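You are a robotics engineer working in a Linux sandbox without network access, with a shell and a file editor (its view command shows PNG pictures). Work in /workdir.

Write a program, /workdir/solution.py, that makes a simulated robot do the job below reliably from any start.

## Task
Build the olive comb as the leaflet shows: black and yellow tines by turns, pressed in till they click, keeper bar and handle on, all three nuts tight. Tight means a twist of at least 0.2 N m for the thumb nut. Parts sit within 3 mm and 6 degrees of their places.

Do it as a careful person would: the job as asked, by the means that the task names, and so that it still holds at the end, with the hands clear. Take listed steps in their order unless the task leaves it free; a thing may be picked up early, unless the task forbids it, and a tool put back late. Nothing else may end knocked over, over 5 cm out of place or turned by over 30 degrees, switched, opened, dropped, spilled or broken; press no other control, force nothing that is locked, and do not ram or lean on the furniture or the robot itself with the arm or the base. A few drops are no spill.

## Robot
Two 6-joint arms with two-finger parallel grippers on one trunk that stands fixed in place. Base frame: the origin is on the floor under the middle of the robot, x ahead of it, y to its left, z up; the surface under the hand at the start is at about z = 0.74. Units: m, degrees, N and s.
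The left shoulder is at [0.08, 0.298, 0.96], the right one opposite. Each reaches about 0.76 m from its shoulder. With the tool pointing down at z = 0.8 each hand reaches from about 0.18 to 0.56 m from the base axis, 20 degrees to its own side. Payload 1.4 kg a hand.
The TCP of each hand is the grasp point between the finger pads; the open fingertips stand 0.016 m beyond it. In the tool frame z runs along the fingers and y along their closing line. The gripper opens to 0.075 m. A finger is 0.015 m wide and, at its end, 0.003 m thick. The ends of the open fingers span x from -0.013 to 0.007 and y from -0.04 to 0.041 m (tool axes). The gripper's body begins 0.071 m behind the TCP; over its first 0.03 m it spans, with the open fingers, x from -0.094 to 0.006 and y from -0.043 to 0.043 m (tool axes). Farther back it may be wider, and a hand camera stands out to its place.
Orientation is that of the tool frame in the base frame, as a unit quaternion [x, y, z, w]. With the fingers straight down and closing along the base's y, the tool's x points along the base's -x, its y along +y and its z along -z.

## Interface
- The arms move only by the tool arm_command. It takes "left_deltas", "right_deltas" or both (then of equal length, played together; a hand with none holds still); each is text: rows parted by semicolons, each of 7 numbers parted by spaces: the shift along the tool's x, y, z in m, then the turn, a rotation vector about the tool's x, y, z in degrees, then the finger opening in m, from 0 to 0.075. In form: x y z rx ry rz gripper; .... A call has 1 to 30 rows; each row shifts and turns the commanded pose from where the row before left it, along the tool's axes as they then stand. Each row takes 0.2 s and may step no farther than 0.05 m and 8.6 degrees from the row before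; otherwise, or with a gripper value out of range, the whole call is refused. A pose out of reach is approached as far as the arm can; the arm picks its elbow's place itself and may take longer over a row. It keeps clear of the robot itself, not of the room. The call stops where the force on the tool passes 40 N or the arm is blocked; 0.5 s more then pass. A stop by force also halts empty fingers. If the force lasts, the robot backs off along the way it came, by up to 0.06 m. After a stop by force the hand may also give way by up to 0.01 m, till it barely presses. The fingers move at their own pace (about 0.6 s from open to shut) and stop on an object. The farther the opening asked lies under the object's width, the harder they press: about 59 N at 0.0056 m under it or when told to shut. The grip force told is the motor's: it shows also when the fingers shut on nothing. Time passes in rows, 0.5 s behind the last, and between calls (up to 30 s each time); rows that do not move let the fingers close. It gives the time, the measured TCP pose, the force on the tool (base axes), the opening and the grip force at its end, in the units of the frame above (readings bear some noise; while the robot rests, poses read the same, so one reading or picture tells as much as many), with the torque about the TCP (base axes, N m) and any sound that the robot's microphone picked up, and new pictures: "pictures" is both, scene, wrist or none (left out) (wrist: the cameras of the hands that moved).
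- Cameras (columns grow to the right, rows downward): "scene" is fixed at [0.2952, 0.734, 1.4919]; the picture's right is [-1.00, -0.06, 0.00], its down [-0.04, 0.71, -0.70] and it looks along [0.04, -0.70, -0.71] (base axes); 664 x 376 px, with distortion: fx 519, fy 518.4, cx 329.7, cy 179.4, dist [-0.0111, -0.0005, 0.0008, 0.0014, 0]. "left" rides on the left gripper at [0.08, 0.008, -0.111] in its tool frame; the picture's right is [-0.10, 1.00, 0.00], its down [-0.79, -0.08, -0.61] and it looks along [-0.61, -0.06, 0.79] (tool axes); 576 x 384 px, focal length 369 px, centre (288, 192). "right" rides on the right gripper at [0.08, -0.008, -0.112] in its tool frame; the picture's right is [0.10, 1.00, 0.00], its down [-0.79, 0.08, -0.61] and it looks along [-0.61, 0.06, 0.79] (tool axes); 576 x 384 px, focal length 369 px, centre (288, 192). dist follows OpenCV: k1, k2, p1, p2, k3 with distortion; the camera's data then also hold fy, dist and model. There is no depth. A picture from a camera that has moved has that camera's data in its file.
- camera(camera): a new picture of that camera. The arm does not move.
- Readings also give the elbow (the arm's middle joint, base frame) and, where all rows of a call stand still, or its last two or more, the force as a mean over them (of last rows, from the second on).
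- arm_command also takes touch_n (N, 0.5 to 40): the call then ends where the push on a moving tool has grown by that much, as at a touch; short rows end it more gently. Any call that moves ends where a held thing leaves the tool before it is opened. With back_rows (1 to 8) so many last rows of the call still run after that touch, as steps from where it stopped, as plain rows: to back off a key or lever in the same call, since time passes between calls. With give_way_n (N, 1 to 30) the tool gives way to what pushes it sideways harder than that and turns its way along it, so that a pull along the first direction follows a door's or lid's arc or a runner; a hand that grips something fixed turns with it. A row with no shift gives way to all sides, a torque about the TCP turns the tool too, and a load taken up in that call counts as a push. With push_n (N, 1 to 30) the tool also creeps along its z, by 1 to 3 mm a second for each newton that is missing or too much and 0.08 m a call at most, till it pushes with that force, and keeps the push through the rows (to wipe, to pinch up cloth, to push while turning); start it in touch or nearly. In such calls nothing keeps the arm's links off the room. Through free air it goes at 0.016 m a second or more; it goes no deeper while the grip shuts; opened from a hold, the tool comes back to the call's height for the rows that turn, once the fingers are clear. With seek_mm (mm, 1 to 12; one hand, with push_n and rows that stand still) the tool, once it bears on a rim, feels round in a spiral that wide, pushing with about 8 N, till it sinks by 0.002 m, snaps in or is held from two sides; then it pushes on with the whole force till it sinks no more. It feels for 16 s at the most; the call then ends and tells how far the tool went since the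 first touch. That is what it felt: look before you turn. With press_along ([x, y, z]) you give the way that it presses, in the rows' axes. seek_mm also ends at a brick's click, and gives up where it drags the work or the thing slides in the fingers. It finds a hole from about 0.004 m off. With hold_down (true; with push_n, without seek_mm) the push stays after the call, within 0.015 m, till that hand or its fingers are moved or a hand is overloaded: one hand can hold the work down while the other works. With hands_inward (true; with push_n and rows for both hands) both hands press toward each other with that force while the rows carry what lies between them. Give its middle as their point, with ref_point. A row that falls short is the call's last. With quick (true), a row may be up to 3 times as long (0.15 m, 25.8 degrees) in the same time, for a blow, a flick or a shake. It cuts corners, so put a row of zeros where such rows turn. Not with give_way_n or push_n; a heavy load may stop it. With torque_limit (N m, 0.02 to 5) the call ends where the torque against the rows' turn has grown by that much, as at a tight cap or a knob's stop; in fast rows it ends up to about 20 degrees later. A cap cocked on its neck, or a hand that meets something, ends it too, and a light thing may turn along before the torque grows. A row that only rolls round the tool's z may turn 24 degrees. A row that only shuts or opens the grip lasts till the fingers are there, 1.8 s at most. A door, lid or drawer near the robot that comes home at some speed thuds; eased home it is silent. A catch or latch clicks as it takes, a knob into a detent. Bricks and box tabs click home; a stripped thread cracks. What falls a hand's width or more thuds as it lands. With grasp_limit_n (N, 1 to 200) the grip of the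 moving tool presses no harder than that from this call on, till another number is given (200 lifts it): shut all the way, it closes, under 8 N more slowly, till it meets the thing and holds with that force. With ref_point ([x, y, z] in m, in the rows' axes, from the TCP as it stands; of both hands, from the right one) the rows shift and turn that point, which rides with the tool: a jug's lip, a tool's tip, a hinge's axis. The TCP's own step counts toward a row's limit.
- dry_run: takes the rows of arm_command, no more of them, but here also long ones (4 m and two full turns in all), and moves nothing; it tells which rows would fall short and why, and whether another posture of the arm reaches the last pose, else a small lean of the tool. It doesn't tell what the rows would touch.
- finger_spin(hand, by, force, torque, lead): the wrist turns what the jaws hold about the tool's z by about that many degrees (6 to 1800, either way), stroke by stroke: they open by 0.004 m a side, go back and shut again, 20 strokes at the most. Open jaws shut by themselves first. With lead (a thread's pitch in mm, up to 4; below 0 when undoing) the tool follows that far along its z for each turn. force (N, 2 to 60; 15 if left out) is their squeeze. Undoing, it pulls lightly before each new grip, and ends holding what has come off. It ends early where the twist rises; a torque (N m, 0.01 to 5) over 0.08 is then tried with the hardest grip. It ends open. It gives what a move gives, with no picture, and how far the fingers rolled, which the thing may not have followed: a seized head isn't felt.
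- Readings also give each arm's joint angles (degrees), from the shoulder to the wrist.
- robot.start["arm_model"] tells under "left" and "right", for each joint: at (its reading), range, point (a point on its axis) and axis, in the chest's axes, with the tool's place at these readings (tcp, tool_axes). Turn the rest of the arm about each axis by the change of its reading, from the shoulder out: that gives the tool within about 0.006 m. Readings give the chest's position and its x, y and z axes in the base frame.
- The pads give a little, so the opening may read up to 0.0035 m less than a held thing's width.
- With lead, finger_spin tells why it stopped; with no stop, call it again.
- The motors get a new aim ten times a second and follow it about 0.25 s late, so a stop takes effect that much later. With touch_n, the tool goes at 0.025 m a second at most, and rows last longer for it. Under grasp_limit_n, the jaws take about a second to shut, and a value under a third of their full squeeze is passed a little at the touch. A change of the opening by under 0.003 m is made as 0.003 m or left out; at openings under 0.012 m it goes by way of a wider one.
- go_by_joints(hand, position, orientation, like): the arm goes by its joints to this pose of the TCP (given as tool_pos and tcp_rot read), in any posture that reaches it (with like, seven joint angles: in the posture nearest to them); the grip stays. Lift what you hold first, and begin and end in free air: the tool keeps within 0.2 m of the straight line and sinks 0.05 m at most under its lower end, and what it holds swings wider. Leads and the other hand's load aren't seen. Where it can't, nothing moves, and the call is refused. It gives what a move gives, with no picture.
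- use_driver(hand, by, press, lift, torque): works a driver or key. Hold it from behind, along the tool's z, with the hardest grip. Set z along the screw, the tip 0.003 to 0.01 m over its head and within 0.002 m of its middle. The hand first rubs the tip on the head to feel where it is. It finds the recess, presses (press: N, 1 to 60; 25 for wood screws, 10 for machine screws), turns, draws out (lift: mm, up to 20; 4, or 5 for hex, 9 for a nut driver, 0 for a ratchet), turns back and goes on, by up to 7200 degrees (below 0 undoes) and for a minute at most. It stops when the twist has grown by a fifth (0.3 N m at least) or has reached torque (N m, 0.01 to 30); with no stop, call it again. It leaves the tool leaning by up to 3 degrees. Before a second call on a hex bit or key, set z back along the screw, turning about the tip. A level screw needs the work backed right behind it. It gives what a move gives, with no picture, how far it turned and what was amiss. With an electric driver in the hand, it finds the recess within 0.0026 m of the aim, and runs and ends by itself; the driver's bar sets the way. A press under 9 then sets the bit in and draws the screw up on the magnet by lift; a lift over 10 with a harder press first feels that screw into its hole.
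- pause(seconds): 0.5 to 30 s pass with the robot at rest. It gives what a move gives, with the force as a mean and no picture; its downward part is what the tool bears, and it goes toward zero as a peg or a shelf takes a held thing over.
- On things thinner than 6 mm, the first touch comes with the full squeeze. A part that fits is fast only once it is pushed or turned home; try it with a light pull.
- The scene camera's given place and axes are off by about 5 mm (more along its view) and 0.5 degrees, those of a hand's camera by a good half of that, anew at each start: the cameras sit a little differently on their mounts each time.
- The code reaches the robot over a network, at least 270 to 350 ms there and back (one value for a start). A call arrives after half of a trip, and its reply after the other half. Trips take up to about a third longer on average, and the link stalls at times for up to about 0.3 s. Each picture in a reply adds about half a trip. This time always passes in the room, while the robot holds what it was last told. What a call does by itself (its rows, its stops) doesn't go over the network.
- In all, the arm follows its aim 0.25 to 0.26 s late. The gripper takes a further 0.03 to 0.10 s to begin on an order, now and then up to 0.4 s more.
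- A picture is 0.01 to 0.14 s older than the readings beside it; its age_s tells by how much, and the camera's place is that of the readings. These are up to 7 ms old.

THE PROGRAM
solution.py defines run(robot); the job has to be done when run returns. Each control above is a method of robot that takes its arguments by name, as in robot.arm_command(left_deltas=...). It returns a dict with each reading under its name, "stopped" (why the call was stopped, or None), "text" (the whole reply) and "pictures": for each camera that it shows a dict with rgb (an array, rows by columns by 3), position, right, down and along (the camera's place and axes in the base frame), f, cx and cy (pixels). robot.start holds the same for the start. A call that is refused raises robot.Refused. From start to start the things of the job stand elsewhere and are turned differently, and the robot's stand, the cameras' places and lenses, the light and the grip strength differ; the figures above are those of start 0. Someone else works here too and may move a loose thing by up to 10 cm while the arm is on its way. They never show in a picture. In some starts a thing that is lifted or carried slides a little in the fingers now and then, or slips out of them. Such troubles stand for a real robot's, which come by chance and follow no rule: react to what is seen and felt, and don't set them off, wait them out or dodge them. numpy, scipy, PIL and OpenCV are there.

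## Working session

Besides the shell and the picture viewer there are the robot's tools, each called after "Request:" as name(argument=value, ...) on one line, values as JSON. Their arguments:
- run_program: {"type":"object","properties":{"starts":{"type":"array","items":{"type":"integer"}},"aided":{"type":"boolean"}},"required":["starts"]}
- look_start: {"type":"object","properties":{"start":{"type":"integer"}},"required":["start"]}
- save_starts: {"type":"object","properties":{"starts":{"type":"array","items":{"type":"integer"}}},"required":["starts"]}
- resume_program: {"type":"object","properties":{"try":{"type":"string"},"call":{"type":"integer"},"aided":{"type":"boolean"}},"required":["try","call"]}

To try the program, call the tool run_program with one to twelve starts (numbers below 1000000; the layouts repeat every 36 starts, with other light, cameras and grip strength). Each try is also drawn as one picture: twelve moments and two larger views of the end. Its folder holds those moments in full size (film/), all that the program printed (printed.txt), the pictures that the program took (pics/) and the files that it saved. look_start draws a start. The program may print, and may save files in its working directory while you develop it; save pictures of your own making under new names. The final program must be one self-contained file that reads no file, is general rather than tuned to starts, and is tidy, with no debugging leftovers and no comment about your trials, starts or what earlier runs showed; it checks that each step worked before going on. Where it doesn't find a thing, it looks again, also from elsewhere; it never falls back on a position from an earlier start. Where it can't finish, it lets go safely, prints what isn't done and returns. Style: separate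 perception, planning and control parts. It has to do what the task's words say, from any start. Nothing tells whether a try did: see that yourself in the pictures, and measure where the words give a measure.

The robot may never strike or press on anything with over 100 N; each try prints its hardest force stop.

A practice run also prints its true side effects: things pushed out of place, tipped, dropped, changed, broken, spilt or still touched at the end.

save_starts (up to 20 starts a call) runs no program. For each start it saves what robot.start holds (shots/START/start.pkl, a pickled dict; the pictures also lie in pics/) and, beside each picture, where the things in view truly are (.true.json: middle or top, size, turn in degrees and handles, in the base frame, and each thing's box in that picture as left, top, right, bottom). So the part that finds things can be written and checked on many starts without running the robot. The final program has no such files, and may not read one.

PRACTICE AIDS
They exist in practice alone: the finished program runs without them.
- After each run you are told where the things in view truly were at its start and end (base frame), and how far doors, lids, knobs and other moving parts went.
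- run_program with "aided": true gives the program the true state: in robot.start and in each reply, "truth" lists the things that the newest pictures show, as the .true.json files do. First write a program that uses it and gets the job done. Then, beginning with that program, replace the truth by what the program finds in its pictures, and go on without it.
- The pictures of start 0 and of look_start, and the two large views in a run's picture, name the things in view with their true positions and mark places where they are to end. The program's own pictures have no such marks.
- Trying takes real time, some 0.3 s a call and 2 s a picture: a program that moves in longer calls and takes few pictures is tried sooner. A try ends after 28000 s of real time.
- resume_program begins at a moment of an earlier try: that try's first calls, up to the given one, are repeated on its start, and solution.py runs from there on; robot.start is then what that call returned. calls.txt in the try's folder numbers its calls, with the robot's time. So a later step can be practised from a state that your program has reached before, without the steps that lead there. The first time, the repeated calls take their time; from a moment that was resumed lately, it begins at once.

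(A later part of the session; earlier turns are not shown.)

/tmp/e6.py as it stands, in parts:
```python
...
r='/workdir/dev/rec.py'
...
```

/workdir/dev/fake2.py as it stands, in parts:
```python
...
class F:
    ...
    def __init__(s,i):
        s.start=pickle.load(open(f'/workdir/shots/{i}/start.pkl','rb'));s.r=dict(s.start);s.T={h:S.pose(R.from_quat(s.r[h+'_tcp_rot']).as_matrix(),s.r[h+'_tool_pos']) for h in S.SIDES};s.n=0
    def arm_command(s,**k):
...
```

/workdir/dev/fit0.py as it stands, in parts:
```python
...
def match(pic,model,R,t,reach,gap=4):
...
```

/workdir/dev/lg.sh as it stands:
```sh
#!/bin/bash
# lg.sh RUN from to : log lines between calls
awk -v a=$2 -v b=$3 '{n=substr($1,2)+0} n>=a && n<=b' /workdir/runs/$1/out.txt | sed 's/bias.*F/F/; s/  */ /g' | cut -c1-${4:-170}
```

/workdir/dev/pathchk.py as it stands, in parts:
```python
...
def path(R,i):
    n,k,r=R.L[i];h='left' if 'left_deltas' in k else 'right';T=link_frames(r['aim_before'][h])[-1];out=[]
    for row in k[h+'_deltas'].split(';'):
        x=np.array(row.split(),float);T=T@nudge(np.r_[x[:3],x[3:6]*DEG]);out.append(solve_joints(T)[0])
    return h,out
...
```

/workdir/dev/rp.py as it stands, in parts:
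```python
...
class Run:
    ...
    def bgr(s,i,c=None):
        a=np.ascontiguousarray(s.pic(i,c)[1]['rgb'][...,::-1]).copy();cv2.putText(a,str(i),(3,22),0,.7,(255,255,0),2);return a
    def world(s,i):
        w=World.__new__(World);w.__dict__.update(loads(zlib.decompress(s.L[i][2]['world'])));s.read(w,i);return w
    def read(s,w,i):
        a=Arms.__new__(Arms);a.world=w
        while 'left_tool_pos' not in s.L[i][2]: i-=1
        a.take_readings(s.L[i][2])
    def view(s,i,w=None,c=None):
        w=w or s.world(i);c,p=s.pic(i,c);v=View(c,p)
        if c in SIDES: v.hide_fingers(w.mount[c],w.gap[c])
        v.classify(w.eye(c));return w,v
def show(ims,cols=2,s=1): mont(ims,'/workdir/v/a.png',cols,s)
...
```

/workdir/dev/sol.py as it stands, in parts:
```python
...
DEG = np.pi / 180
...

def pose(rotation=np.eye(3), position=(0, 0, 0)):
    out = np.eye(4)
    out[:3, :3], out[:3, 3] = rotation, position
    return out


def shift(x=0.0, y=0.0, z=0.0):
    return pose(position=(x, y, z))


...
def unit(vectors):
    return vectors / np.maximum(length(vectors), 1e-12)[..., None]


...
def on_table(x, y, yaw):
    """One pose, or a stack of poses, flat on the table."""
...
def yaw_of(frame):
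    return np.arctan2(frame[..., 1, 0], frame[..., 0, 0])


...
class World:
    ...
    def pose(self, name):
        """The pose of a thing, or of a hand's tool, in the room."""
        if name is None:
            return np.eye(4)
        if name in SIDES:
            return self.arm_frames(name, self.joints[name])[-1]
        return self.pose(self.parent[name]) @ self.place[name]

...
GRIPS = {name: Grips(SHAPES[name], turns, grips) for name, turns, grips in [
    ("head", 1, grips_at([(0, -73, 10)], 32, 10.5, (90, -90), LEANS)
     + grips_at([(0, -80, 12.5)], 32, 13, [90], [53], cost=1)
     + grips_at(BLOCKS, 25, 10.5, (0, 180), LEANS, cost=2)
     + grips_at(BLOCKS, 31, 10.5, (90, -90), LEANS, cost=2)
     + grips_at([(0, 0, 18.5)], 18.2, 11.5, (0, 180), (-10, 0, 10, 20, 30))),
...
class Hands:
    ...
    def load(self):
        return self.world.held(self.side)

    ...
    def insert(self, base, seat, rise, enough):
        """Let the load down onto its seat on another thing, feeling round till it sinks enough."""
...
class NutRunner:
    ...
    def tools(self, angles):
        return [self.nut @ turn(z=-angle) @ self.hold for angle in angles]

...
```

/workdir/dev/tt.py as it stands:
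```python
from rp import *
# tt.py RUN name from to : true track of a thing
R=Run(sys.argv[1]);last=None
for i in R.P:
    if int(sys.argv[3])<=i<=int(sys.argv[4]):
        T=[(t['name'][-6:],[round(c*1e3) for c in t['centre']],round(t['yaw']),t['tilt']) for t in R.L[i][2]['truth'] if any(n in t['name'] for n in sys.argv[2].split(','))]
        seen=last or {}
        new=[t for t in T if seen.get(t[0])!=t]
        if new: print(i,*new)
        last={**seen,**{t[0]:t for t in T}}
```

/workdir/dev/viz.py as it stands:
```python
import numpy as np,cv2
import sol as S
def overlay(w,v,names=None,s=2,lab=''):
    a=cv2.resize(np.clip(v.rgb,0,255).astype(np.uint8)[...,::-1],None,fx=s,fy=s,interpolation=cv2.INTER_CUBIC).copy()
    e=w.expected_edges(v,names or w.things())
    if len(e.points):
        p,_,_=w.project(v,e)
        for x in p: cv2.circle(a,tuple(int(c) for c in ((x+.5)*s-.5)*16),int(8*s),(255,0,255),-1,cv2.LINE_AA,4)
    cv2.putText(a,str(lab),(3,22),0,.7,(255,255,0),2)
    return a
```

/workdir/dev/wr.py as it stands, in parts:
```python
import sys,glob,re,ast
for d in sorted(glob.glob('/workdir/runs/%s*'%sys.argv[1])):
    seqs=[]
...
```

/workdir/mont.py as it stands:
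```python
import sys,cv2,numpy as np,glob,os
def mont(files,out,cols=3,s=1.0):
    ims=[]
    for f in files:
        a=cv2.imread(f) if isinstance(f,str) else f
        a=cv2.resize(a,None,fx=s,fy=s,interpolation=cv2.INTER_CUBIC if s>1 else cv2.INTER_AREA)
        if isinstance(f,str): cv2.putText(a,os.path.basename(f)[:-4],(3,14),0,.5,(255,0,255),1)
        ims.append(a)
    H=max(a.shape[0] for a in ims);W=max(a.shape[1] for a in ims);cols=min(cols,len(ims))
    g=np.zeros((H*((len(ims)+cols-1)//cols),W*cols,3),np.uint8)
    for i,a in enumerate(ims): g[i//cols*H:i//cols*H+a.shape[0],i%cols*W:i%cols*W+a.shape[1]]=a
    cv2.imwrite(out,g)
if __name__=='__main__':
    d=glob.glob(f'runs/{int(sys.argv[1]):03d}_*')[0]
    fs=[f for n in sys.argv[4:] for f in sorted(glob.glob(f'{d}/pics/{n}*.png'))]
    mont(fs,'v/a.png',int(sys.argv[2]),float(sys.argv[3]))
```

```bash
cd /workdir/dev && export OMP_NUM_THREADS=1 && cat > wr2.py <<'EOF'
from rp import *
import re
for d in sorted(glob.glob(f'/workdir/runs/{sys.argv[1]}*')):
    R=Run(os.path.basename(d))
    for l in open(d+'/out.txt'):
        m=re.match(r'\[(\d+) \d+\] WR (\d+) (\d+) (\d+) along (\S+).*\] \((\S+), (\S+)\) \((\S+), (\S+)\)',l)
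        if not m: continue
        i=int(m[1]);side=R.L[i][1]['camera'];w=R.world(i)
        rs=[R.L[k][2] for k in range(i-7,i-2)]
        if abs(float(m[7])-float(m[9]))<4: continue
        T=[t for t in R.L[i][2]['truth'] if t['name']=='comb head'][0];H=on_table(*T['centre'][:2],T['yaw']*DEG)@shift(y=.035)
        u=unit((H[:3,3]-w.pose(side)[:3,3])*[1,1,0]);v=np.cross(u,[0,0,1])
        M=np.mean([r[side+'_ft_torque'] for r in rs],0);F=np.mean([r[side+'_contact_force'] for r in rs],0)
        print(d[-3:],m[2],m[3],'along',m[5],'lean %d'%(np.arccos(-w.pose(side)[2,2])/DEG),'twist %.2f'%M[2],'M %.2f'%(M@v),'roll %.2f'%(M@u),'F %.1f %.1f %.1f'%(F@u,F@v,F[2]),'grip',rs[0][side+'_gripper_force'],rs[0][side+'_finger_gap'],rs[-1][side+'_finger_gap'])
EOF
python wr2.py 019
```

```text
106 34 30 along 0.59 lean 1 twist 0.42 M 0.29 roll 0.05 F 2.2 0.1 29.5 grip 54.9 0.0262 0.0258
106 34 30 along 0.11 lean 0 twist 0.43 M 0.35 roll 0.50 F 3.8 -0.2 29.4 grip 54.9 0.0265 0.0265
106 34 30 along 0.42 lean 0 twist 0.29 M 0.31 roll 0.47 F 1.9 -1.5 29.0 grip 54.6 0.0258 0.0258
106 34 30 along 0.99 lean 0 twist 0.42 M 0.44 roll 0.69 F 1.4 -0.5 27.9 grip 54.9 0.0258 0.0258
106 34 30 along 0.99 lean 0 twist 0.49 M 0.05 roll 0.61 F 0.2 -2.8 28.9 grip 54.3 0.0258 0.0258
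106 34 30 along 1.00 lean 0 twist 0.46 M -0.02 roll 0.53 F -2.3 -2.1 28.0 grip 54.9 0.0258 0.0258
106 34 30 along 0.80 lean 0 twist 0.42 M 0.11 roll 0.44 F 2.3 0.4 24.9 grip 55.7 0.0258 0.0258
106 34 30 along 0.99 lean 0 twist 0.51 M 0.45 roll 0.56 F 2.5 0.4 26.3 grip 55.1 0.0258 0.0258
t83 34 30 along 0.15 lean 1 twist 0.36 M -0.19 roll 0.42 F 1.9 0.0 25.9 grip 57.3 0.0258 0.0258
t83 34 30 along 0.62 lean 0 twist 0.33 M -0.09 roll 0.60 F 4.3 0.8 25.9 grip 57.1 0.026 0.0258
t83 34 30 along 0.99 lean 1 twist 0.40 M 0.45 roll 0.46 F 1.8 1.3 25.6 grip 56.5 0.0263 0.0263
t83 34 30 along 0.93 lean 0 twist 0.36 M 0.40 roll 0.58 F 1.8 2.1 24.8 grip 57.1 0.026 0.026
t96 34 30 along 0.87 lean 0 twist 0.39 M 0.26 roll 0.11 F 2.7 -0.4 29.2 grip 57.0 0.0257 0.0257
t96 34 30 along 0.37 lean 0 twist 0.44 M 0.17 roll 0.32 F 2.7 -0.9 28.5 grip 57.3 0.0257 0.0259
t99 34 30 along 0.59 lean 0 twist 0.38 M 0.03 roll 0.04 F 2.1 -0.9 25.7 grip 52.2 0.0258 0.0258
t99 34 30 along 0.36 lean 0 twist 0.31 M 0.09 roll 0.25 F 1.9 -0.9 26.2 grip 52.1 0.0259 0.0259
t99 34 30 along 0.15 lean 0 twist 0.29 M 0.03 roll 0.51 F 3.2 0.2 25.8 grip 51.6 0.026 0.0262
t99 34 30 along 0.09 lean 0 twist 0.30 M 0.05 roll 0.16 F 4.7 -2.7 26.1 grip 52.1 0.0259 0.0259
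t99 34 30 along 0.09 lean 0 twist 0.29 M -0.05 roll 0.36 F 4.7 -1.4 25.5 grip 51.7 0.0259 0.0259
t99 34 30 along 0.41 lean 0 twist 0.33 M 0.10 roll 0.56 F 3.5 -0.6 26.1 grip 51.8 0.026 0.026
```

```bash
cd /workdir/dev && export OMP_NUM_THREADS=1 && cat > wr3.py <<'EOF'
from rp import *
for a in sys.argv[1:]:
    run,i=a.split(':');i=int(i);R=Run(run);side=R.L[i][1]['camera'];w=R.world(i);print(a)
    j=max(k for k in R.P if k<i);w=R.world(j);T0=w.pose(side);u=unit((w.pose('head')[:3,3]-T0[:3,3])*[1,1,0]);v=np.cross(u,[0,0,1])
    for k in range(j+1,i):
        r=R.L[k][2];R.read(w,k);T=w.pose(side);M=np.array(r[side+'_ft_torque']);F=np.array(r[side+'_contact_force']);B=np.array([u,v,[0,0,1]])
        print(k,'M u,v,z',B@M,'F',(B@F).round(0),'pos',(B@(T-T0)[:3,3]*1e3).round(1),'axis',((B@(T-T0)[:3,2])[:2]/DEG).round(1),r[side+'_finger_gap'])
EOF
python wr3.py 019_start99:284 019_start106:475
```

```text
019_start99:284
271 M u,v,z [-0.09  0.02 -0.01] F [-1.  0. -1.] pos [0.2 0.3 0.3] axis [0. 0.] 0.0259
272 M u,v,z [0.16 0.23 0.02] F [ 2.  2. 26.] pos [-3.7 -2.7 -4.6] axis [-1.4 -0.7] 0.0259
273 M u,v,z [0.23 0.21 0.24] F [ 2. -0. 28.] pos [-4.2 -1.5 -4.1] axis [-1.7 -0.4] 0.0259
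274 M u,v,z [0.45 0.   0.26] F [ 2. -0. 26.] pos [-3.9 -1.3 -3.9] axis [-1.8 -0. ] 0.026
275 M u,v,z [0.4  0.15 0.26] F [ 2.  0. 28.] pos [-4.4 -1.  -4.3] axis [-2.  0.] 0.026
276 M u,v,z [ 0.35 -0.02  0.2 ] F [ 2. -0. 27.] pos [-5.4 -0.6 -4.6] axis [-2.   0.1] 0.026
277 M u,v,z [0.5  0.05 0.31] F [ 2.  1. 26.] pos [-6.2 -0.2 -4.2] axis [-2.2  0.3] 0.026
278 M u,v,z [0.55 0.03 0.37] F [ 4.  1. 26.] pos [-7.  -0.  -4.3] axis [-2.2  0.4] 0.0262
279 M u,v,z [0.4  0.1  0.26] F [ 4. -0. 26.] pos [-7.5  0.1 -5. ] axis [-2.5  0.2] 0.0262
280 M u,v,z [0.41 0.24 0.24] F [ 2.  1. 25.] pos [-8.5  0.4 -5.4] axis [-2.6  0.2] 0.0262
281 M u,v,z [0.61 0.31 0.25] F [ 3.  2. 26.] pos [-9.4  0.5 -5.4] axis [-2.8  0.2] 0.0262
282 M u,v,z [-0.09 -0.18 -0.07] F [1. 0. 0.] pos [-5.4  0.9 -2.1] axis [-1.9  0.2] 0.0262
283 M u,v,z [-0.06 -0.08 -0.06] F [ 1.  0. -1.] pos [-1.3  1.5 -0.1] axis [-0.4  0.3] 0.0363
019_start106:475
462 M u,v,z [-0.05  0.11  0.04] F [-0. -1.  0.] pos [0.3 0.3 0.2] axis [0.2 0.1] 0.0258
463 M u,v,z [0.43 0.62 0.03] F [ 2.  1. 28.] pos [-3.9  4.2 -7.2] axis [-1.3  1. ] 0.0258
464 M u,v,z [0.39 0.62 0.51] F [ 2. -2. 28.] pos [-3.9  4.3 -7.5] axis [-1.5  1.4] 0.0258
465 M u,v,z [0.49 0.71 0.58] F [ 4. -1. 27.] pos [-4.6  5.  -8.1] axis [-1.6  1.5] 0.0258
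466 M u,v,z [0.35 0.59 0.5 ] F [ 3. -1. 28.] pos [-4.6  5.6 -7.7] axis [-1.7  1.5] 0.0258
467 M u,v,z [0.39 0.29 0.63] F [ 4. -2. 28.] pos [-5.7  5.5 -6.4] axis [-1.8  1.7] 0.0258
468 M u,v,z [0.36 1.04 0.32] F [ 0.  3. 28.] pos [-4.6  7.2 -8. ] axis [-2.   1.9] 0.0258
469 M u,v,z [0.62 0.51 0.43] F [ 2.  1. 28.] pos [-5.6  7.2 -7.3] axis [-2.   2.1] 0.0258
470 M u,v,z [0.54 0.59 0.49] F [ 1.  1. 28.] pos [-6.   7.9 -7.4] axis [-2.1  2.1] 0.0258
471 M u,v,z [0.43 0.68 0.43] F [ 2. -1. 27.] pos [-6.8  8.3 -7.1] axis [-2.2  2.3] 0.0258
472 M u,v,z [0.43 0.5  0.41] F [ 2. -3. 29.] pos [-7.   8.9 -6.3] axis [-2.3  2.4] 0.0258
473 M u,v,z [-0.28  0.1  -0.16] F [  3. -11.   1.] pos [-3.3  5.5  0.2] axis [-1.1  0.8] 0.0258
474 M u,v,z [-0.03 -0.11 -0.08] F [-1. -1. -1.] pos [-1.9  1.8  0.6] axis [-0.6  0.3] 0.036
```

```bash
cd /workdir/dev && export OMP_NUM_THREADS=1 && python - <<'EOF'
from rp import *
R=Run('019_start90');last=None
for i in R.P:
    T=[(t['centre'],t['tilt']) for t in R.L[i][2]['truth'] if t['name']=='long tine' and t['centre'][1]<.095]
    if T and T!=last: print(i,T);last=T
    if T: seen=i
EOF
grep "> move\|> take\|> insert" ../runs/019_start90/out.txt; sh lg.sh 019_start106 78 100 140; python tt.py 019_start106 head 60 130; grep -v travel ../runs/019_start77/out.txt | cut -c1-100 | sed -n 5,24p
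```

```text
0 [([0.468, 0.08, 0.794], 0)]
143 [([0.453, 0.077, 0.795], 20)]
[51 125] > take bar (1 14 1)
[67 163] > move nut 2 (0.499 -0.182 0)
[69 168] > take nut 2 (1 2 1)
[105 244] > move handle (0.499 -0.307 -80)
[107 258] > take handle (1 27 0)
[113 277] > move handle (0.499 -0.307 80)
[115 290] > take handle (1 4 0)
[128 320] > move head (0.519 -0.102 140)
[131 330] > take head (0 48 0)
[143 362] > take bar (1 4 0)
[151 383] > insert head (0.000 0.000 0) 0.0840 0.0090
[167 416] > take nut 2 (1 1 3)
[173 429] > insert head (0.143 0.000 0) 0.0130 0.0100
[78 198] travel r [ 300. -227. 964.] lean 0 miss [-0.1 -0.8 -2. ] F [-1.8, -1.8, -1.8] gap 75.1
[79 198] recognise right bar True 279/279 278/279 208/279 [ 0. -2.5 0. ] [-0. -0. -0.3] arm [-0.1 0. -0.1]
[79 198] SNAP bar
[79 198] PLAN (2 ((head (0.474 0.058 150)))) cpu 9.54
[79 198] > move head (0.474 0.058 150)
[79 198] > review left [0.47 0.06 0.74]
[80 212] travel r [ 200. -500. 1000.] lean 0 miss [2.2 0.1 2.9] F [-3.1, 2.5, -3.0] gap 75.1
[81 217] travel l [409. 100. 924.] lean 12 miss [ 1.7 3.8 -0.5] F [-2.0, 0.7, 0.3] gap 33.7
[82 217] track left bar True 32/32 [ 0.4 0.6 -0. ] [ 0. -0. -0.3] arm [-0.2 -0.5 -0.1]
[82 217] track left handle True 76/78 [ 0. 0.3 -0. ] [ 0. -0. -0.2] arm [-0.2 0.1 0.5]
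[82 217] track left nut 1 True 13/15 [-0.8 0.2 -0. ] [-0. -0. 0.] arm [-0.2 0.5 0.1]
[82 217] track left nut 2 None 0/0 0/0 [0. 0. 0.] [ 0. -0. -0.] arm [0. 0. 0.]
[82 217] track left nut 3 None 0/0 0/0 [0. 0. 0.] [-0. 0. 0.] arm [0. 0. 0.]
[82 217] > take head (0 12 0)
[83 222] travel l [577. 77. 812.] lean 40 miss [-1.2 -1.5 -0.6] F [-6.7, 4.1, 0.5] gap 33.7
[84 222] track left head True 485/617 480/615 [0.1 0.2 0. ] [ 0. -0. 0.] arm [-0.2 -0.6 -0.2]
[85 227] travel l [622. 78. 758.] lean 40 miss [ 0.3 -0.7 0.1] F [-0.7, -0.2, 0.5] gap 47.6
[86 228] > set_down (0.474 0.058 150)
[87 231] TEXT stopped in row 6 (left hand): the held thing left the tool; the commanded pose is now the measured one 
[87 231] TROUBLE the head is not where it was ['arrange', 'move', 'set_down', 'travel', 'follow', 'play', 'mind_load']
[87 231] SNAP trouble87
[87 231] > find_again head
[88 235] travel l [474. 119. 949.] lean 12 miss [ 1.1 0.5 -0.4] F [-1.3, 1.2, -1.9] gap 0.0
[89 235] recognise left head True 439/508 439/508 443/512 [-2.5 5.1 -0. ] [ 0. -0. 88.4] arm [ 0.1 -0. 0.1]
[89 235] PLAN (2 ((head (0.474 0.058 150)))) cpu 9.87
[89 235] > move head (0.474 0.058 150)
[89 235] > review left [0.47 0.06 0.74]
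[90 249] travel l [409. 100. 924.] lean 12 miss [0.7 1.2 0.7] F [3.6, -1.6, 1.1] gap 0.0
[91 249] track left bar True 35/35 [0. 0. 0.] [ 0. -0. -0.] arm [-0.2 -0.1 -0.1]
[91 249] track left handle True 75/78 [ 0.1 -0.2 -0. ] [ 0. -0. -0.1] arm [-0.1 0.2 -0. ]
[91 249] track left nut 1 True 14/15 [-0.3 0.1 -0. ] [-0. 0. 0.] arm [-0.1 0.2 0. ]
[91 249] track left nut 2 True 19/19 [-1.1 -0. -0. ] [-0. 0. 0.] arm [-0.1 0.3 0.1]
[91 249] track left nut 3 None 0/0 0/0 [ 0. -0. -0.] [-0. -0. 0.] arm [0. 0. 0.]
[91 249] > take head (0 23 0)
[92 255] travel l [559. 238. 840.] lean 10 miss [ 0.2 -2.4 1.4] F [4.9, -0.3, 0.2] gap 0.0
[93 255] track left head True 145/207 148/212 [-0.1 -0.5 -0. ] [ 0. 0. -0.2] arm [-0.7 0.2 -0.1]
[94 258] travel l [559. 226. 771.] lean 10 miss [-2.1 0.2 -3.6] F [0.7, -0.2, 0.4] gap 41.1
[95 260] glide l [559. 226. 771.] lean 10 miss [1.6 0.3 2.7] F [14.5, -2.2, -1.9] gap 41.1
[96 261] glide l [559. 226. 771.] lean 10 miss [ 0.6 -0.4 1.8] F [15.3, -2.5, -1.9] gap 41.1
[97 263] > set_down (0.474 0.058 150)
[98 266] TEXT stopped in row 7 (left hand): the held thing left the tool; the commanded pose is now the measured one 
[98 266] TROUBLE the head is not where it was ['arrange', 'move', 'set_down', 'travel', 'follow', 'play', 'mind_load']
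[98 266] SNAP trouble98
[98 266] > find_again head
[99 270] travel l [465. 128. 949.] lean 12 miss [2.2 1.5 0.7] F [12.5, -4.8, 3.7] gap 0.0
[100 270] recognise left head True 447/510 445/510 445/510 [-4.2 3.7 0. ] [-0. -0. 87.3] arm [ 0.1 -0. -0.2]
[100 270] PLAN (2 ((head (0.474 0.058 150)))) cpu 9.24
[100 270] > move head (0.474 0.058 150)
[100 270] > review left [0.47 0.06 0.74]
61 ('b head', [592, 82, 767], 92, 0)
89 ('b head', [591, 84, 767], 89, 0)
100 ('b head', [581, 93, 767], 88, 0)
112 ('b head', [493, 89, 767], 151, 0)
[15 35]   recognise right nut 1 True 32/32 [ 543.2 -231.6  740. ] [-0.  0. -0.] arm [0.1 0.3 1.1]
[15 35] > find nut 2 (v v v) right
[21 48]   recognise right nut 2 True 32/32 [ 289.3 -378.8  740. ] [ 0. -0.  0.] arm [ 0.3 -0.   1.1]
[21 48] > find nut 3 (v v v) right
[37 85]   recognise right nut 3 False 0/0 0/0 [0. 0. 0.] [0. 0. 0.] arm [0. 0. 0.]
[43 105]   recognise right nut 3 False [0. 0. 0.] [0. 0. 0.] arm [0. 0. 0.]
[45 108]   recognise right nut 3 False [0. 0. 0.] [0. 0. 0.] arm [0. 0. 0.]
[49 116] > survey {'stopped': None, 'text': 'tim
[56 131] > find head (v v) right
[58 138]   recognise right head True 343/431 349/433 352/430 [ 9.8 -6.6 -0. ] [ 0.  -0.  -1.4] arm [
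[62 149] > find nut 1 (v v v) right
[64 152]   recognise right nut 1 True 32/32 [ 542.8 -232.4  740. ] [0. 0. 0.] arm [0.1 0.3 0.9]
[64 152] > find nut 2 (v v v) right
[70 165]   recognise right nut 2 True 32/32 [ 289.2 -379.   740. ] [ 0. -0.  0.] arm [ 0.2 -0.1  0.7
[70 165] > find nut 3 (v v v) right
[86 203]   recognise right nut 3 False 0/0 [0. 0. 0.] [0. 0. 0.] arm [0. 0. 0.]
[92 223]   recognise right nut 3 False [0. 0. 0.] [0. 0. 0.] arm [0. 0. 0.]
[94 226]   recognise right nut 3 False [0. 0. 0.] [0. 0. 0.] arm [0. 0. 0.]
[98 234] > survey {'stopped': None, 'text': 'tim
[105 249] > find head (v v) right
```

```bash
cd /workdir/dev && export OMP_NUM_THREADS=1 && sh lg.sh 019_start90 131 142 140; python - <<'EOF'
from rp import *
A,B,C=Run('019_start90'),Run('019_start106'),Run('019_start77')
print([i for i in A.P if 128<i<146],C.P[:25])
a=[i for i in A.P if 128<i<146]
show([A.bgr(a[0]),A.bgr(a[1]),A.bgr(143),B.bgr(84),B.bgr(93),B.bgr(100),C.bgr(11),C.bgr(13),C.bgr(15)],3,.7)
EOF
```

```text
[131 330] track left bar True 33/49 33/51 [-0.2 -0.2 0. ] [-0. 0. -0.] arm [ 0.1 1.3 -1.8]
[131 330] track left handle None 25/53 26/55 [0. 0. 0.] [-0. -0. -0.] arm [0. 0. 0.]
[131 330] track left nut 1 True 12/14 [-0.2 -0. 0. ] [-0. 0. -0.] arm [0.4 0. 0. ]
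[131 330] track left nut 2 True 27/27 [ 0.2 -0.4 0. ] [-0. 0. -0.] arm [-0.6 1.4 -0.4]
[131 330] track left nut 3 True 15/17 [-0. -0.1 0. ] [-0. 0. -0.] arm [-0. 0.1 0.1]
[131 330] > take head (0 48 0)
[132 335] travel l [568. 263. 883.] lean 30 miss [-1.3 -1.9 -1.7] F [-0.4, -0.9, 1.5] gap 74.9
[133 335] track left head True 338/387 [0.7 0.7 0. ] [0. 0. 0.2] arm [ 1. -0.6 0.4]
[134 340] travel l [631. 269. 770.] lean 30 miss [-1.2 -0.9 -1.1] F [-14.2, 1.4, 2.4] gap 47.0
[135 341] glide l [631. 269. 770.] lean 30 miss [2.2 0.9 3. ] F [-5.9, 0.3, 1.0] gap 47.0
[136 342] glide l [631. 269. 770.] lean 30 miss [0.1 0.2 0.4] F [1.2, 0.0, 0.9] gap 47.0
[137 344] > set_down (0.519 -0.102 140)
[139 352] travel l [406. -13. 775.] lean 30 miss [-4. 0.4 -2. ] F [-0.1, 0.3, 0.2] gap 31.7
[140 354] glide l [406. -13. 769.] lean 30 miss [0.4 0.1 0.1] F [-2.7, 2.7, 0.9] gap 31.7
[140 354] > let_go None (0.519 -0.102 140)
[141 355] > find_again head left
[142 362] travel l [420. -9. 925.] lean 24 miss [3.2 0.8 1. ] F [-0.2, -0.3, -0.3] gap 39.7
[131, 133, 143] [0, 2, 5, 7, 9, 11, 13, 15, 17, 19, 21, 23, 25, 27, 29, 32, 34, 37, 40, 43, 45, 47, 49, 51, 54]
```

View /workdir/v/a.png

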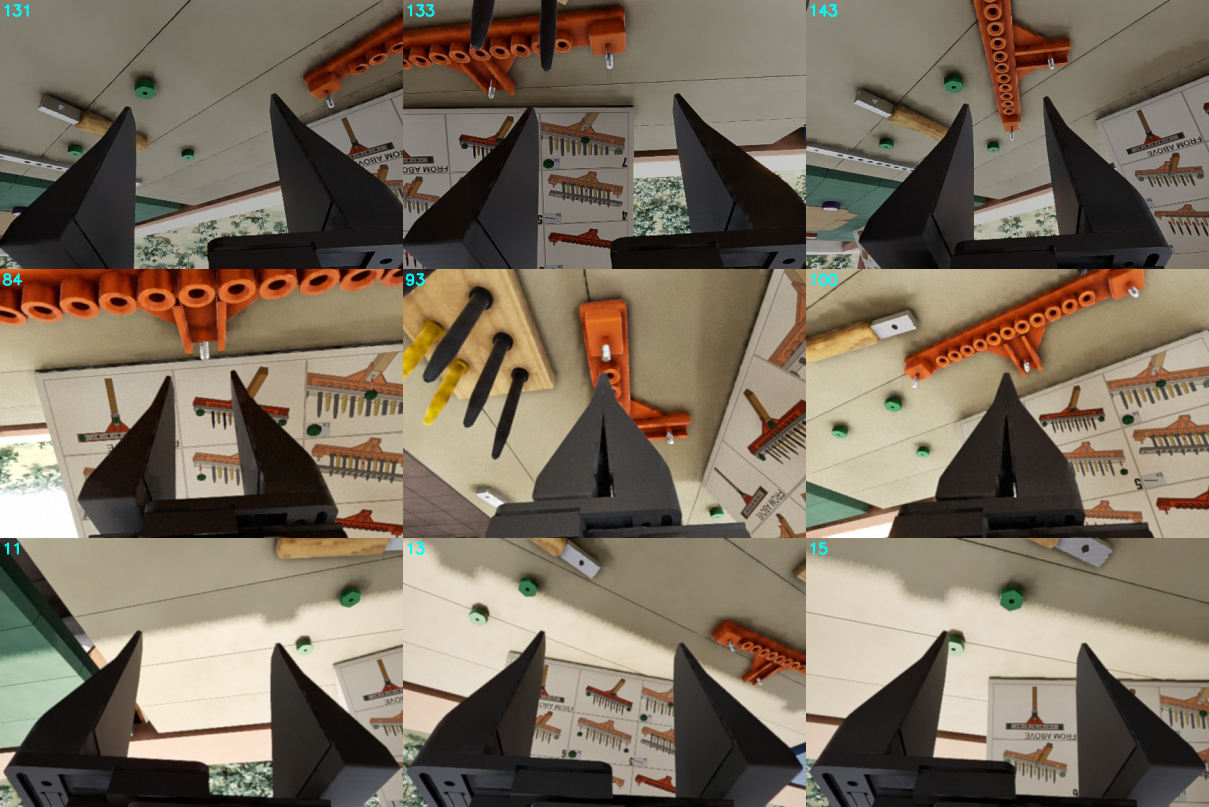

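```bash
cd /workdir && ls shots | wc -l && sed -n 1,48p src/c_perception.py && sed -n 76,125p src/c_perception.py
```

```text
36
# =============================================================================================
# Perception: pictures
# =============================================================================================

def ramp(values, low, high):
    return np.clip((values - low) / (high - low), 0, 1)


def sample(image, pixels):
    """The image at a two-dimensional array of pixel places."""
    pixels = pixels.astype(np.float32)
    return cv2.remap(image, pixels[..., 0], pixels[..., 1], cv2.INTER_LINEAR,
                     borderMode=cv2.BORDER_REPLICATE)


class View:
    """One picture, with a map for each look, and masks of what the camera's own hand hides and of
    what hand and load cover."""

    def __init__(self, camera, picture):
        self.camera = camera
        self.focal = np.array([picture["f"], picture.get("fy", picture["f"])])
        self.centre = np.array([picture["cx"], picture["cy"]]) - 0.5
        rgb = np.asarray(picture["rgb"], np.float32)
        if picture.get("dist") is not None:
            lens = np.c_[np.diag([*self.focal, 1])[:, :2], [*self.centre, 1]]
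            rgb = cv2.undistort(rgb, lens, np.asarray(picture["dist"], float))
        self.rgb = cv2.GaussianBlur(rgb, (0, 0), 0.6)
        self.hidden, self.covered = np.zeros((2, *rgb.shape[:2]), np.uint8)
        self.eye = self.colour = self.maps = None

    def pixels(self, points):
        """Where points, given in the camera's frame, show."""
        return points[..., :2] / np.maximum(points[..., 2:], 1e-3) * self.focal + self.centre

    def lookup(self, image, pixels, outside=0):
        """The image at the nearest pixels, and `outside` near and beyond its rim."""
        size = np.array(image.shape[1::-1])
        inside = ((pixels > 2) & (pixels < size - 3)).all(-1)
        index = np.clip(pixels + 0.5, 0, size - 1).astype(int)
        return np.where(inside, image[index[..., 1], index[..., 0]], outside)

    def shows(self, pixels):
        return self.lookup(self.hidden, pixels, 1) == 0

    def paint(self, mask, polygon):
        cv2.fillPoly(mask, [self.pixels(polygon).clip(-5000, 5000).round().astype(np.int32)], 1)

        redness, yellowness = (red - green) / total, (green - blue) / total
        self.maps = {
            ORANGE: ramp(redness, 0.08, 0.28),
            GREEN: ramp(-redness, 0.03, 0.17),
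            YELLOW: ramp(yellowness, 0.14, 0.3) * ramp(redness, 0.2, 0.12),
            BLACK: ramp(top, 0.75, 0.3),
            METAL: ramp(-yellowness, 0.01, 0.04) * ramp(top, 0.6, 0.85),
            WOOD: ramp(redness + yellowness, 0.02, 0.12) * ramp(redness, 0.22, 0.14),
            REDDISH: ramp(redness, 0.03, 0.11),
            BRIGHT: ramp(blue, 0, 2),
            DARK: ramp(top, 1.5, 0),
            CREASE: total / 3,
        }

    def shows_table(self, spots):
        """For those of these spots that are in view, whether they have the table's colour."""
        pixels = self.pixels(apply(inverse(self.eye), spots))
        colours = sample(self.colour, pixels[None])[0][self.shows(pixels)]
        return colours.min(1) > np.maximum(0.6, 0.86 * colours.max(1))

    def find_edges(self, pixels, normals, looks, reach):
        """How far along its normal each expected edge shows, and whether it does at all."""
        steps = np.arange(-reach.max() - 2, reach.max() + 2.01, 0.5)
        lines = pixels[:, None] + normals[:, None] * steps[:, None]
        profile = np.zeros(lines.shape[:2])
        for look in np.unique(looks):
            profile[looks == look] = sample(self.maps[look], lines[looks == look])
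        fall = -7 * gaussian_filter1d(profile, 2, axis=1, order=1, mode="nearest")
        fall[looks == CREASE] = abs(fall[looks == CREASE])
        fall *= ((fall >= np.roll(fall, 1, 1)) & (fall > np.roll(fall, -1, 1))
                 & (abs(steps) <= reach[:, None]) & self.shows(lines))
        best = (fall / (1 + (steps / reach[:, None])**2)).argmax(1)
        found = fall[np.arange(len(best)), best] > 0.15

        fine = np.arange(-2.5, 2.51, 0.25)
        places = steps[best][:, None] + fine
        colours = sample(self.colour, pixels[:, None] + normals[:, None] * places[..., None])
        contrast = colours[:, -3:].mean(1) - colours[:, :3].mean(1)
        slope = np.clip(np.diff((colours * contrast[:, None]).sum(2), axis=1), 0, None)**2 + 1e-12
        return (slope * (places[:, 1:] - 0.125)).sum(1) / slope.sum(1), found

    def colour_score(self, probes, poses):
        """How well the colours agree with a thing's probes, for each of its possible poses."""
        in_camera = (inverse(self.eye) @ poses).astype(np.float32)
        score = np.zeros(len(poses))
        for points, look, weight in probes:
            pixels = self.pixels(apply(in_camera, points.astype(np.float32)))
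            doubt = 0.3 if weight > 0 else 0.1
            image = np.where(self.covered, doubt, self.maps[look])
            score += weight * self.lookup(image, pixels, doubt).mean(1)
```

Request:
save_starts(starts=[77,113,149,185,200,201,202,203,204,205,206,207,208,209,210,211,212,213,214,215])

```text
shots/77: start.pkl, pics/000_scene.true.json, pics/000_right.true.json, pics/000_left.true.json
shots/113: start.pkl, pics/000_scene.true.json, pics/000_right.true.json, pics/000_left.true.json
shots/149: start.pkl, pics/000_scene.true.json, pics/000_right.true.json, pics/000_left.true.json
shots/185: start.pkl, pics/000_scene.true.json, pics/000_right.true.json, pics/000_left.true.json
shots/200: start.pkl, pics/000_scene.true.json, pics/000_right.true.json, pics/000_left.true.json
shots/201: start.pkl, pics/000_scene.true.json, pics/000_right.true.json, pics/000_left.true.json
shots/202: start.pkl, pics/000_scene.true.json, pics/000_right.true.json, pics/000_left.true.json
shots/203: start.pkl, pics/000_scene.true.json, pics/000_right.true.json, pics/000_left.true.json
shots/204: start.pkl, pics/000_scene.true.json, pics/000_right.true.json, pics/000_left.true.json
shots/205: start.pkl, pics/000_scene.true.json, pics/000_right.true.json, pics/000_left.true.json
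shots/206: start.pkl, pics/000_scene.true.json, pics/000_right.true.json, pics/000_left.true.json
shots/207: start.pkl, pics/000_scene.true.json, pics/000_right.true.json, pics/000_left.true.json
shots/208: start.pkl, pics/000_scene.true.json, pics/000_right.true.json, pics/000_left.true.json
shots/209: start.pkl, pics/000_scene.true.json, pics/000_right.true.json, pics/000_left.true.json
shots/210: start.pkl, pics/000_scene.true.json, pics/000_right.true.json, pics/000_left.true.json
shots/211: start.pkl, pics/000_scene.true.json, pics/000_right.true.json, pics/000_left.true.json
shots/212: start.pkl, pics/000_scene.true.json, pics/000_right.true.json, pics/000_left.true.json
shots/213: start.pkl, pics/000_scene.true.json, pics/000_right.true.json, pics/000_left.true.json
shots/214: start.pkl, pics/000_scene.true.json, pics/000_right.true.json, pics/000_left.true.json
shots/215: start.pkl, pics/000_scene.true.json, pics/000_right.true.json, pics/000_left.true.json
```

```bash
cd /workdir/dev && export OMP_NUM_THREADS=1 && cat > sun.py <<'EOF'
from rp import *
rows=[]
for d in sorted(glob.glob('/workdir/shots/*'),key=lambda d:int(d.split('/')[-1])):
    p=pickle.load(open(d+'/start.pkl','rb'))['pictures']['scene'];s=.005
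    X,Y=np.meshgrid(np.arange(.85,.2,-s),np.arange(.5,-.6,-s),indexing='ij');q=(np.dstack([X,Y,X*0+.745])-p['position'])@np.array([p['right'],p['down'],p['along']]).T
    a=cv2.remap(np.ascontiguousarray(p['rgb'][...,::-1]),(q[...,0]/q[...,2]*p['f']+p['cx']).astype(np.float32),(q[...,1]/q[...,2]*p['f']+p['cy']).astype(np.float32),cv2.INTER_LINEAR)
    g=a[20:90,20:200,1].astype(float);n=d.split('/')[-1]
    cv2.putText(a,n,(3,16),0,.6,(255,0,255),2);rows.append(((g>225).mean(),n,a))
rows.sort(key=lambda r:-r[0]);print([(n,round(f,2)) for f,n,a in rows[:24]])
show([r[2] for r in rows[:25]],5,1)
EOF
python sun.py
```

```text
[('77', np.float64(0.35)), ('22', np.float64(0.25)), ('17', np.float64(0.24)), ('28', np.float64(0.24)), ('13', np.float64(0.23)), ('18', np.float64(0.2)), ('214', np.float64(0.11)), ('1', np.float64(0.11)), ('11', np.float64(0.09)), ('204', np.float64(0.06)), ('207', np.float64(0.06)), ('16', np.float64(0.06)), ('185', np.float64(0.05)), ('215', np.float64(0.04)), ('206', np.float64(0.04)), ('205', np.float64(0.04)), ('2', np.float64(0.04)), ('12', np.float64(0.04)), ('8', np.float64(0.03)), ('208', np.float64(0.03)), ('113', np.float64(0.02)), ('27', np.float64(0.02)), ('21', np.float64(0.02)), ('201', np.float64(0.02))]
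```

View /workdir/v/a.png

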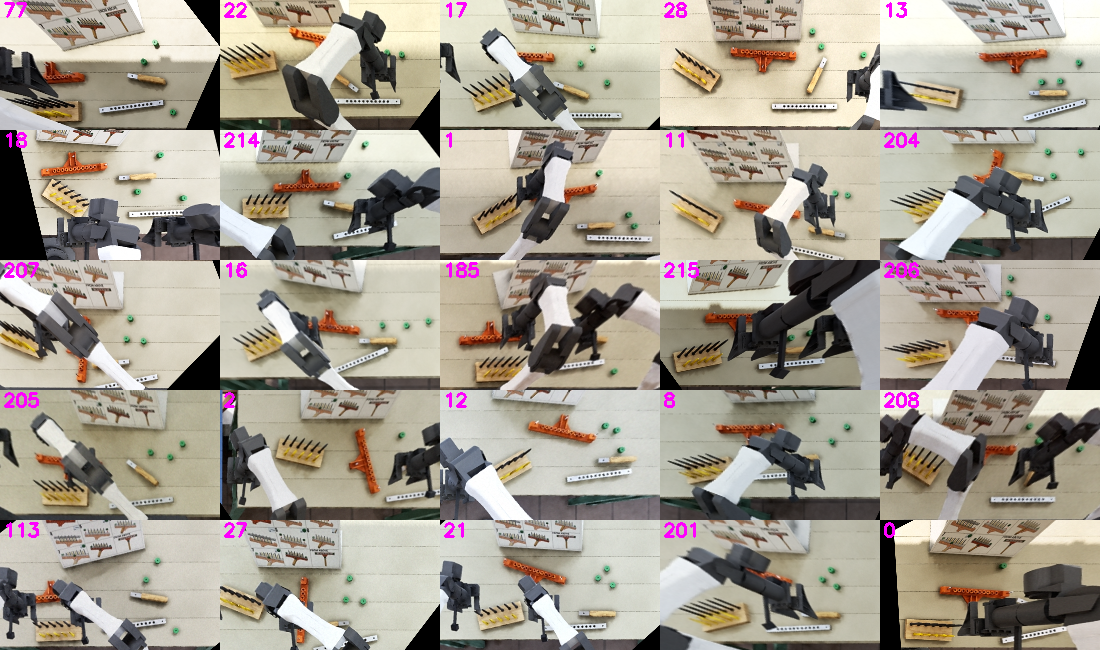

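```bash
cd /workdir/dev && export OMP_NUM_THREADS=1 && python - <<'EOF'
from rp import *
R=Run('019_start77')
w,v=R.view(13)
def at(n,x,y):
    x,y=int((x-403)/.7),int((y-538)/.7);print(n,v.rgb[y,x].round(),v.colour[y,x])
at('nut sun top',476,617);at('nut sun top',484,616);at('nut sun side',478,608);at('nut shade',524,589);at('table sun',450,620);at('table sun',500,630);at('table shade',600,600);at('edge',470,573);at('head sun',752,676);at('head',770,646)
EOF
python - <<'EOF'
import glob,re,collections,sys
sys.path.insert(0,'/workdir/dev')
from rp import *
for d in sorted(glob.glob('/workdir/runs/01[1-9]*')):
    L=open(d+'/out.txt').read().split('\n');o=[]
    for i,l in enumerate(L):
        if '> take head' in l:
            seg=L[i:i+14];lean=re.search(r'lean (\d+)',[s for s in seg if 'travel' in s and ' 1000.' not in s][0])[1]
            k=[j for j,s in enumerate(seg) if 'set_down' in s]
            gap=re.search(r'gap (\S+)',seg[k[0]-1])[1] if k else '?'
            o.append('%s/%s/%s%s'%(l.split()[-2],lean,gap[:2],'!' if any('left the tool' in s for s in seg) else ''))
    if o: print(d[-11:],*o,end='; ')
g=GRIPS['head'];print()
for i,t in enumerate(g.tools[:,0]): print(i,((t@shift(z=.0105))[:3,3]*1e3).round().astype(int).tolist(),int(g.widths[i]*1e3),round(np.arccos(-t[2,2])/DEG),end='|')
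EOF
```

```text
nut sun top [186. 214. 181.] [1.13 1.39 1.32]
nut sun top [ 95. 117.  85.] [0.58 0.76 0.62]
nut sun side [47. 52. 29.] [0.29 0.34 0.21]
nut shade [ 59. 122.  78.] [0.36 0.79 0.57]
table sun [227. 217. 198.] [1.38 1.41 1.44]
table sun [229. 218. 200.] [1.39 1.42 1.45]
table shade [139. 129. 105.] [0.85 0.84 0.77]
edge [150. 140. 119.] [0.91 0.91 0.87]
head sun [163.  79.  40.] [0.99 0.52 0.29]
head [100.  28.   5.] [0.61 0.18 0.04]
012_start13 1/0/?; 012_start16 12/40/?; 012_start20 6/48/?; Traceback (most recent call last):
  File "<stdin>", line 10, in <module>
TypeError: 'NoneType' object is not subscriptable
```

```bash
cd /workdir/dev && export OMP_NUM_THREADS=1 && cat > hg.py <<'EOF'
import re
from rp import *
for d in sorted(glob.glob('/workdir/runs/%s*'%sys.argv[1])):
    L=open(d+'/out.txt').read().split('\n');o=[]
    for i,l in enumerate(L):
        if '> take head' in l:
            seg=L[i:i+14];k=[j for j,s in enumerate(seg) if 'set_down' in s]
            if not k: continue
            m=[re.search(r'lean (\d+).*gap (\d+)',s) for s in seg[:k[0]] if 'lean' in s][-1]
            o.append('%s/%s/%s%s'%(l.split()[-2],m[1],m[2],'!' if any('left the tool' in s for s in seg) else ''))
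    if o: print(d[-11:].replace('_start',':'),*o,end='; ')
EOF
python hg.py '01[5-9]'; python - <<'EOF'
from rp import *
g=GRIPS['head'];print();last=None
for i,t in enumerate(g.tools[:,0]):
    k=(((t@shift(z=.0105))[:3,3]*1e3).round().astype(int).tolist()[:2],int(g.widths[i]*1e3),round(yaw_of(t)/DEG))
    if k!=last: print('\n',*k,end=': ');last=k
    print('%d=%d'%(i,round(np.arccos(-t[2,2])/DEG)),end=' ')
R=Run('019_start77');a=R.bgr(13);b=R.bgr(11)
show([cv2.resize(x,None,fx=6,fy=6,interpolation=cv2.INTER_NEAREST) for x in (a[50:130,85:200],b[100:180,380:495])],2,.8)
print(a[105:118:3,100:116:4,::-1].tolist())
EOF
grep -n "def head_shape" -A23 ../src/b_shapes.py
```

```text
015:36 65/0/17 8/0/31; 015:37 1/0/31; 015:38 8/0/31; 015:39 4/30/31; 015:40 2/10/31; 015:42 46/10/31; 015:43 2/10/31; 015:44 4/30/31 4/30/31 4/30/31; 015:45 13/48/31; 015:46 3/20/31; 015:47 66/0/17; 018:54 48/30/46 10/20/47; 018:59 62/30/47; 018:60 46/10/46; 018:63 66/0/34; 018:70 12/40/48; 19:106 12/40/47! 23/10/41! 46/10/46 8/0/47 10/20/47 1/0/47; 019:83 66/0/33 1/0/47 1/0/48; 019:90 48/30/47; 019:96 23/10/40 11/30/48; 019:99 11/30/47 8/0/48 8/0/47; 

 [0, -73] 32 -90: 0=10 1=0 2=10 3=20 4=30 5=40 6=48 
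 [0, -73] 32 90: 7=10 8=0 9=10 10=20 11=30 12=40 13=48 
 [0, -82] 32 -90: 14=53 
 [143, 0] 25 180: 15=10 16=0 17=10 18=20 19=40 20=48 
 [143, 0] 25 0: 21=10 22=0 23=10 24=20 25=30 
 [-143, 0] 25 180: 26=10 27=0 28=10 29=20 30=30 
 [-143, 0] 25 0: 31=10 32=0 33=10 34=20 35=40 36=48 
 [143, 0] 31 -90: 37=10 38=0 39=10 40=20 41=30 42=40 43=48 
 [143, 0] 31 90: 44=10 45=0 46=10 47=20 48=30 49=40 50=48 
 [-143, 0] 31 -90: 51=10 52=0 53=10 54=20 55=30 56=40 57=48 
 [-143, 0] 31 90: 58=10 59=0 60=10 61=20 62=30 63=40 64=48 
 [0, 0] 18 180: 65=0 
 [0, 0] 18 0: 66=0 [[[69, 94, 55], [50, 84, 44], [32, 63, 23], [32, 53, 16]], [[184, 212, 178], [188, 216, 183], [127, 160, 123], [33, 57, 24]], [[184, 212, 179], [186, 214, 180], [191, 216, 183], [182, 206, 177]], [[184, 212, 180], [150, 178, 146], [188, 214, 182], [189, 214, 182]], [[184, 212, 178], [134, 160, 130], [120, 144, 116], [187, 213, 182]]]
174:def head_shape():
175-    """The origin is on the table under the middle socket; the neck points along -y."""
176-    web = [(-50.6, -17), (50.6, -17), (16, -60), (-16, -60)]
177-    solids = [box(-159.3, 159.3, -17, 17, 0.8, 11.2, ORANGE),
178-              box(-16, 16, -85.8, -17, 0.8, 7, ORANGE),
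179-              Solid(level(web, 0.8), level(web, 5.7), ORANGE)]
180-    loops = []
181-    for s in (1, -1):
182-        solids += [box(s * 127.4, s * 158.5, -12.4, 12.4, 11, 27.7, ORANGE),
183-                   box(s * 11, s * 16, -85.8, -17, 7, 16, ORANGE)]
184-        loops += [Loop(rectangle(s * 127.4, s * 158.5, -12.4, 12.4, 27.7), CREASE),
185-                  Loop(rectangle(s * 11, s * 16, -85.8, -19, 16), CREASE)]
186-    for stud in (*BAR_STUDS, HANDLE_STUD):
187-        solids.append(cone(stud.x / MM, stud.y / MM, 7, stud.top / MM, 3, 3))
188-    for x in SOCKET_X / MM:
189-        solids.append(cone(x, 0, 11, 24, 9.1, 9.1, ORANGE))
190-        loops += [Loop(circle(x, 0, 24, 9.1), CREASE), Loop(circle(x, 0, 22.4, 4.1), DARK)]
191-    along = np.linspace(-150, 150, 11)
192-    inside = grid(along, (-9, 9), [8]) + grid((-11, 11), (-30, -45, -60, -76), [7])
193-    around = (grid(along, [36], [8]) + grid((-150, -110, -70, 70, 110, 150), [-36], [8])
194-              + grid((-178, 178), (-9, 9), [8]) + grid((-34, 34), [-76], [7]))
195-    return Shape(solids, loops, [(inside, ORANGE, 1), (around, ORANGE, -1)])
196-
197-
```

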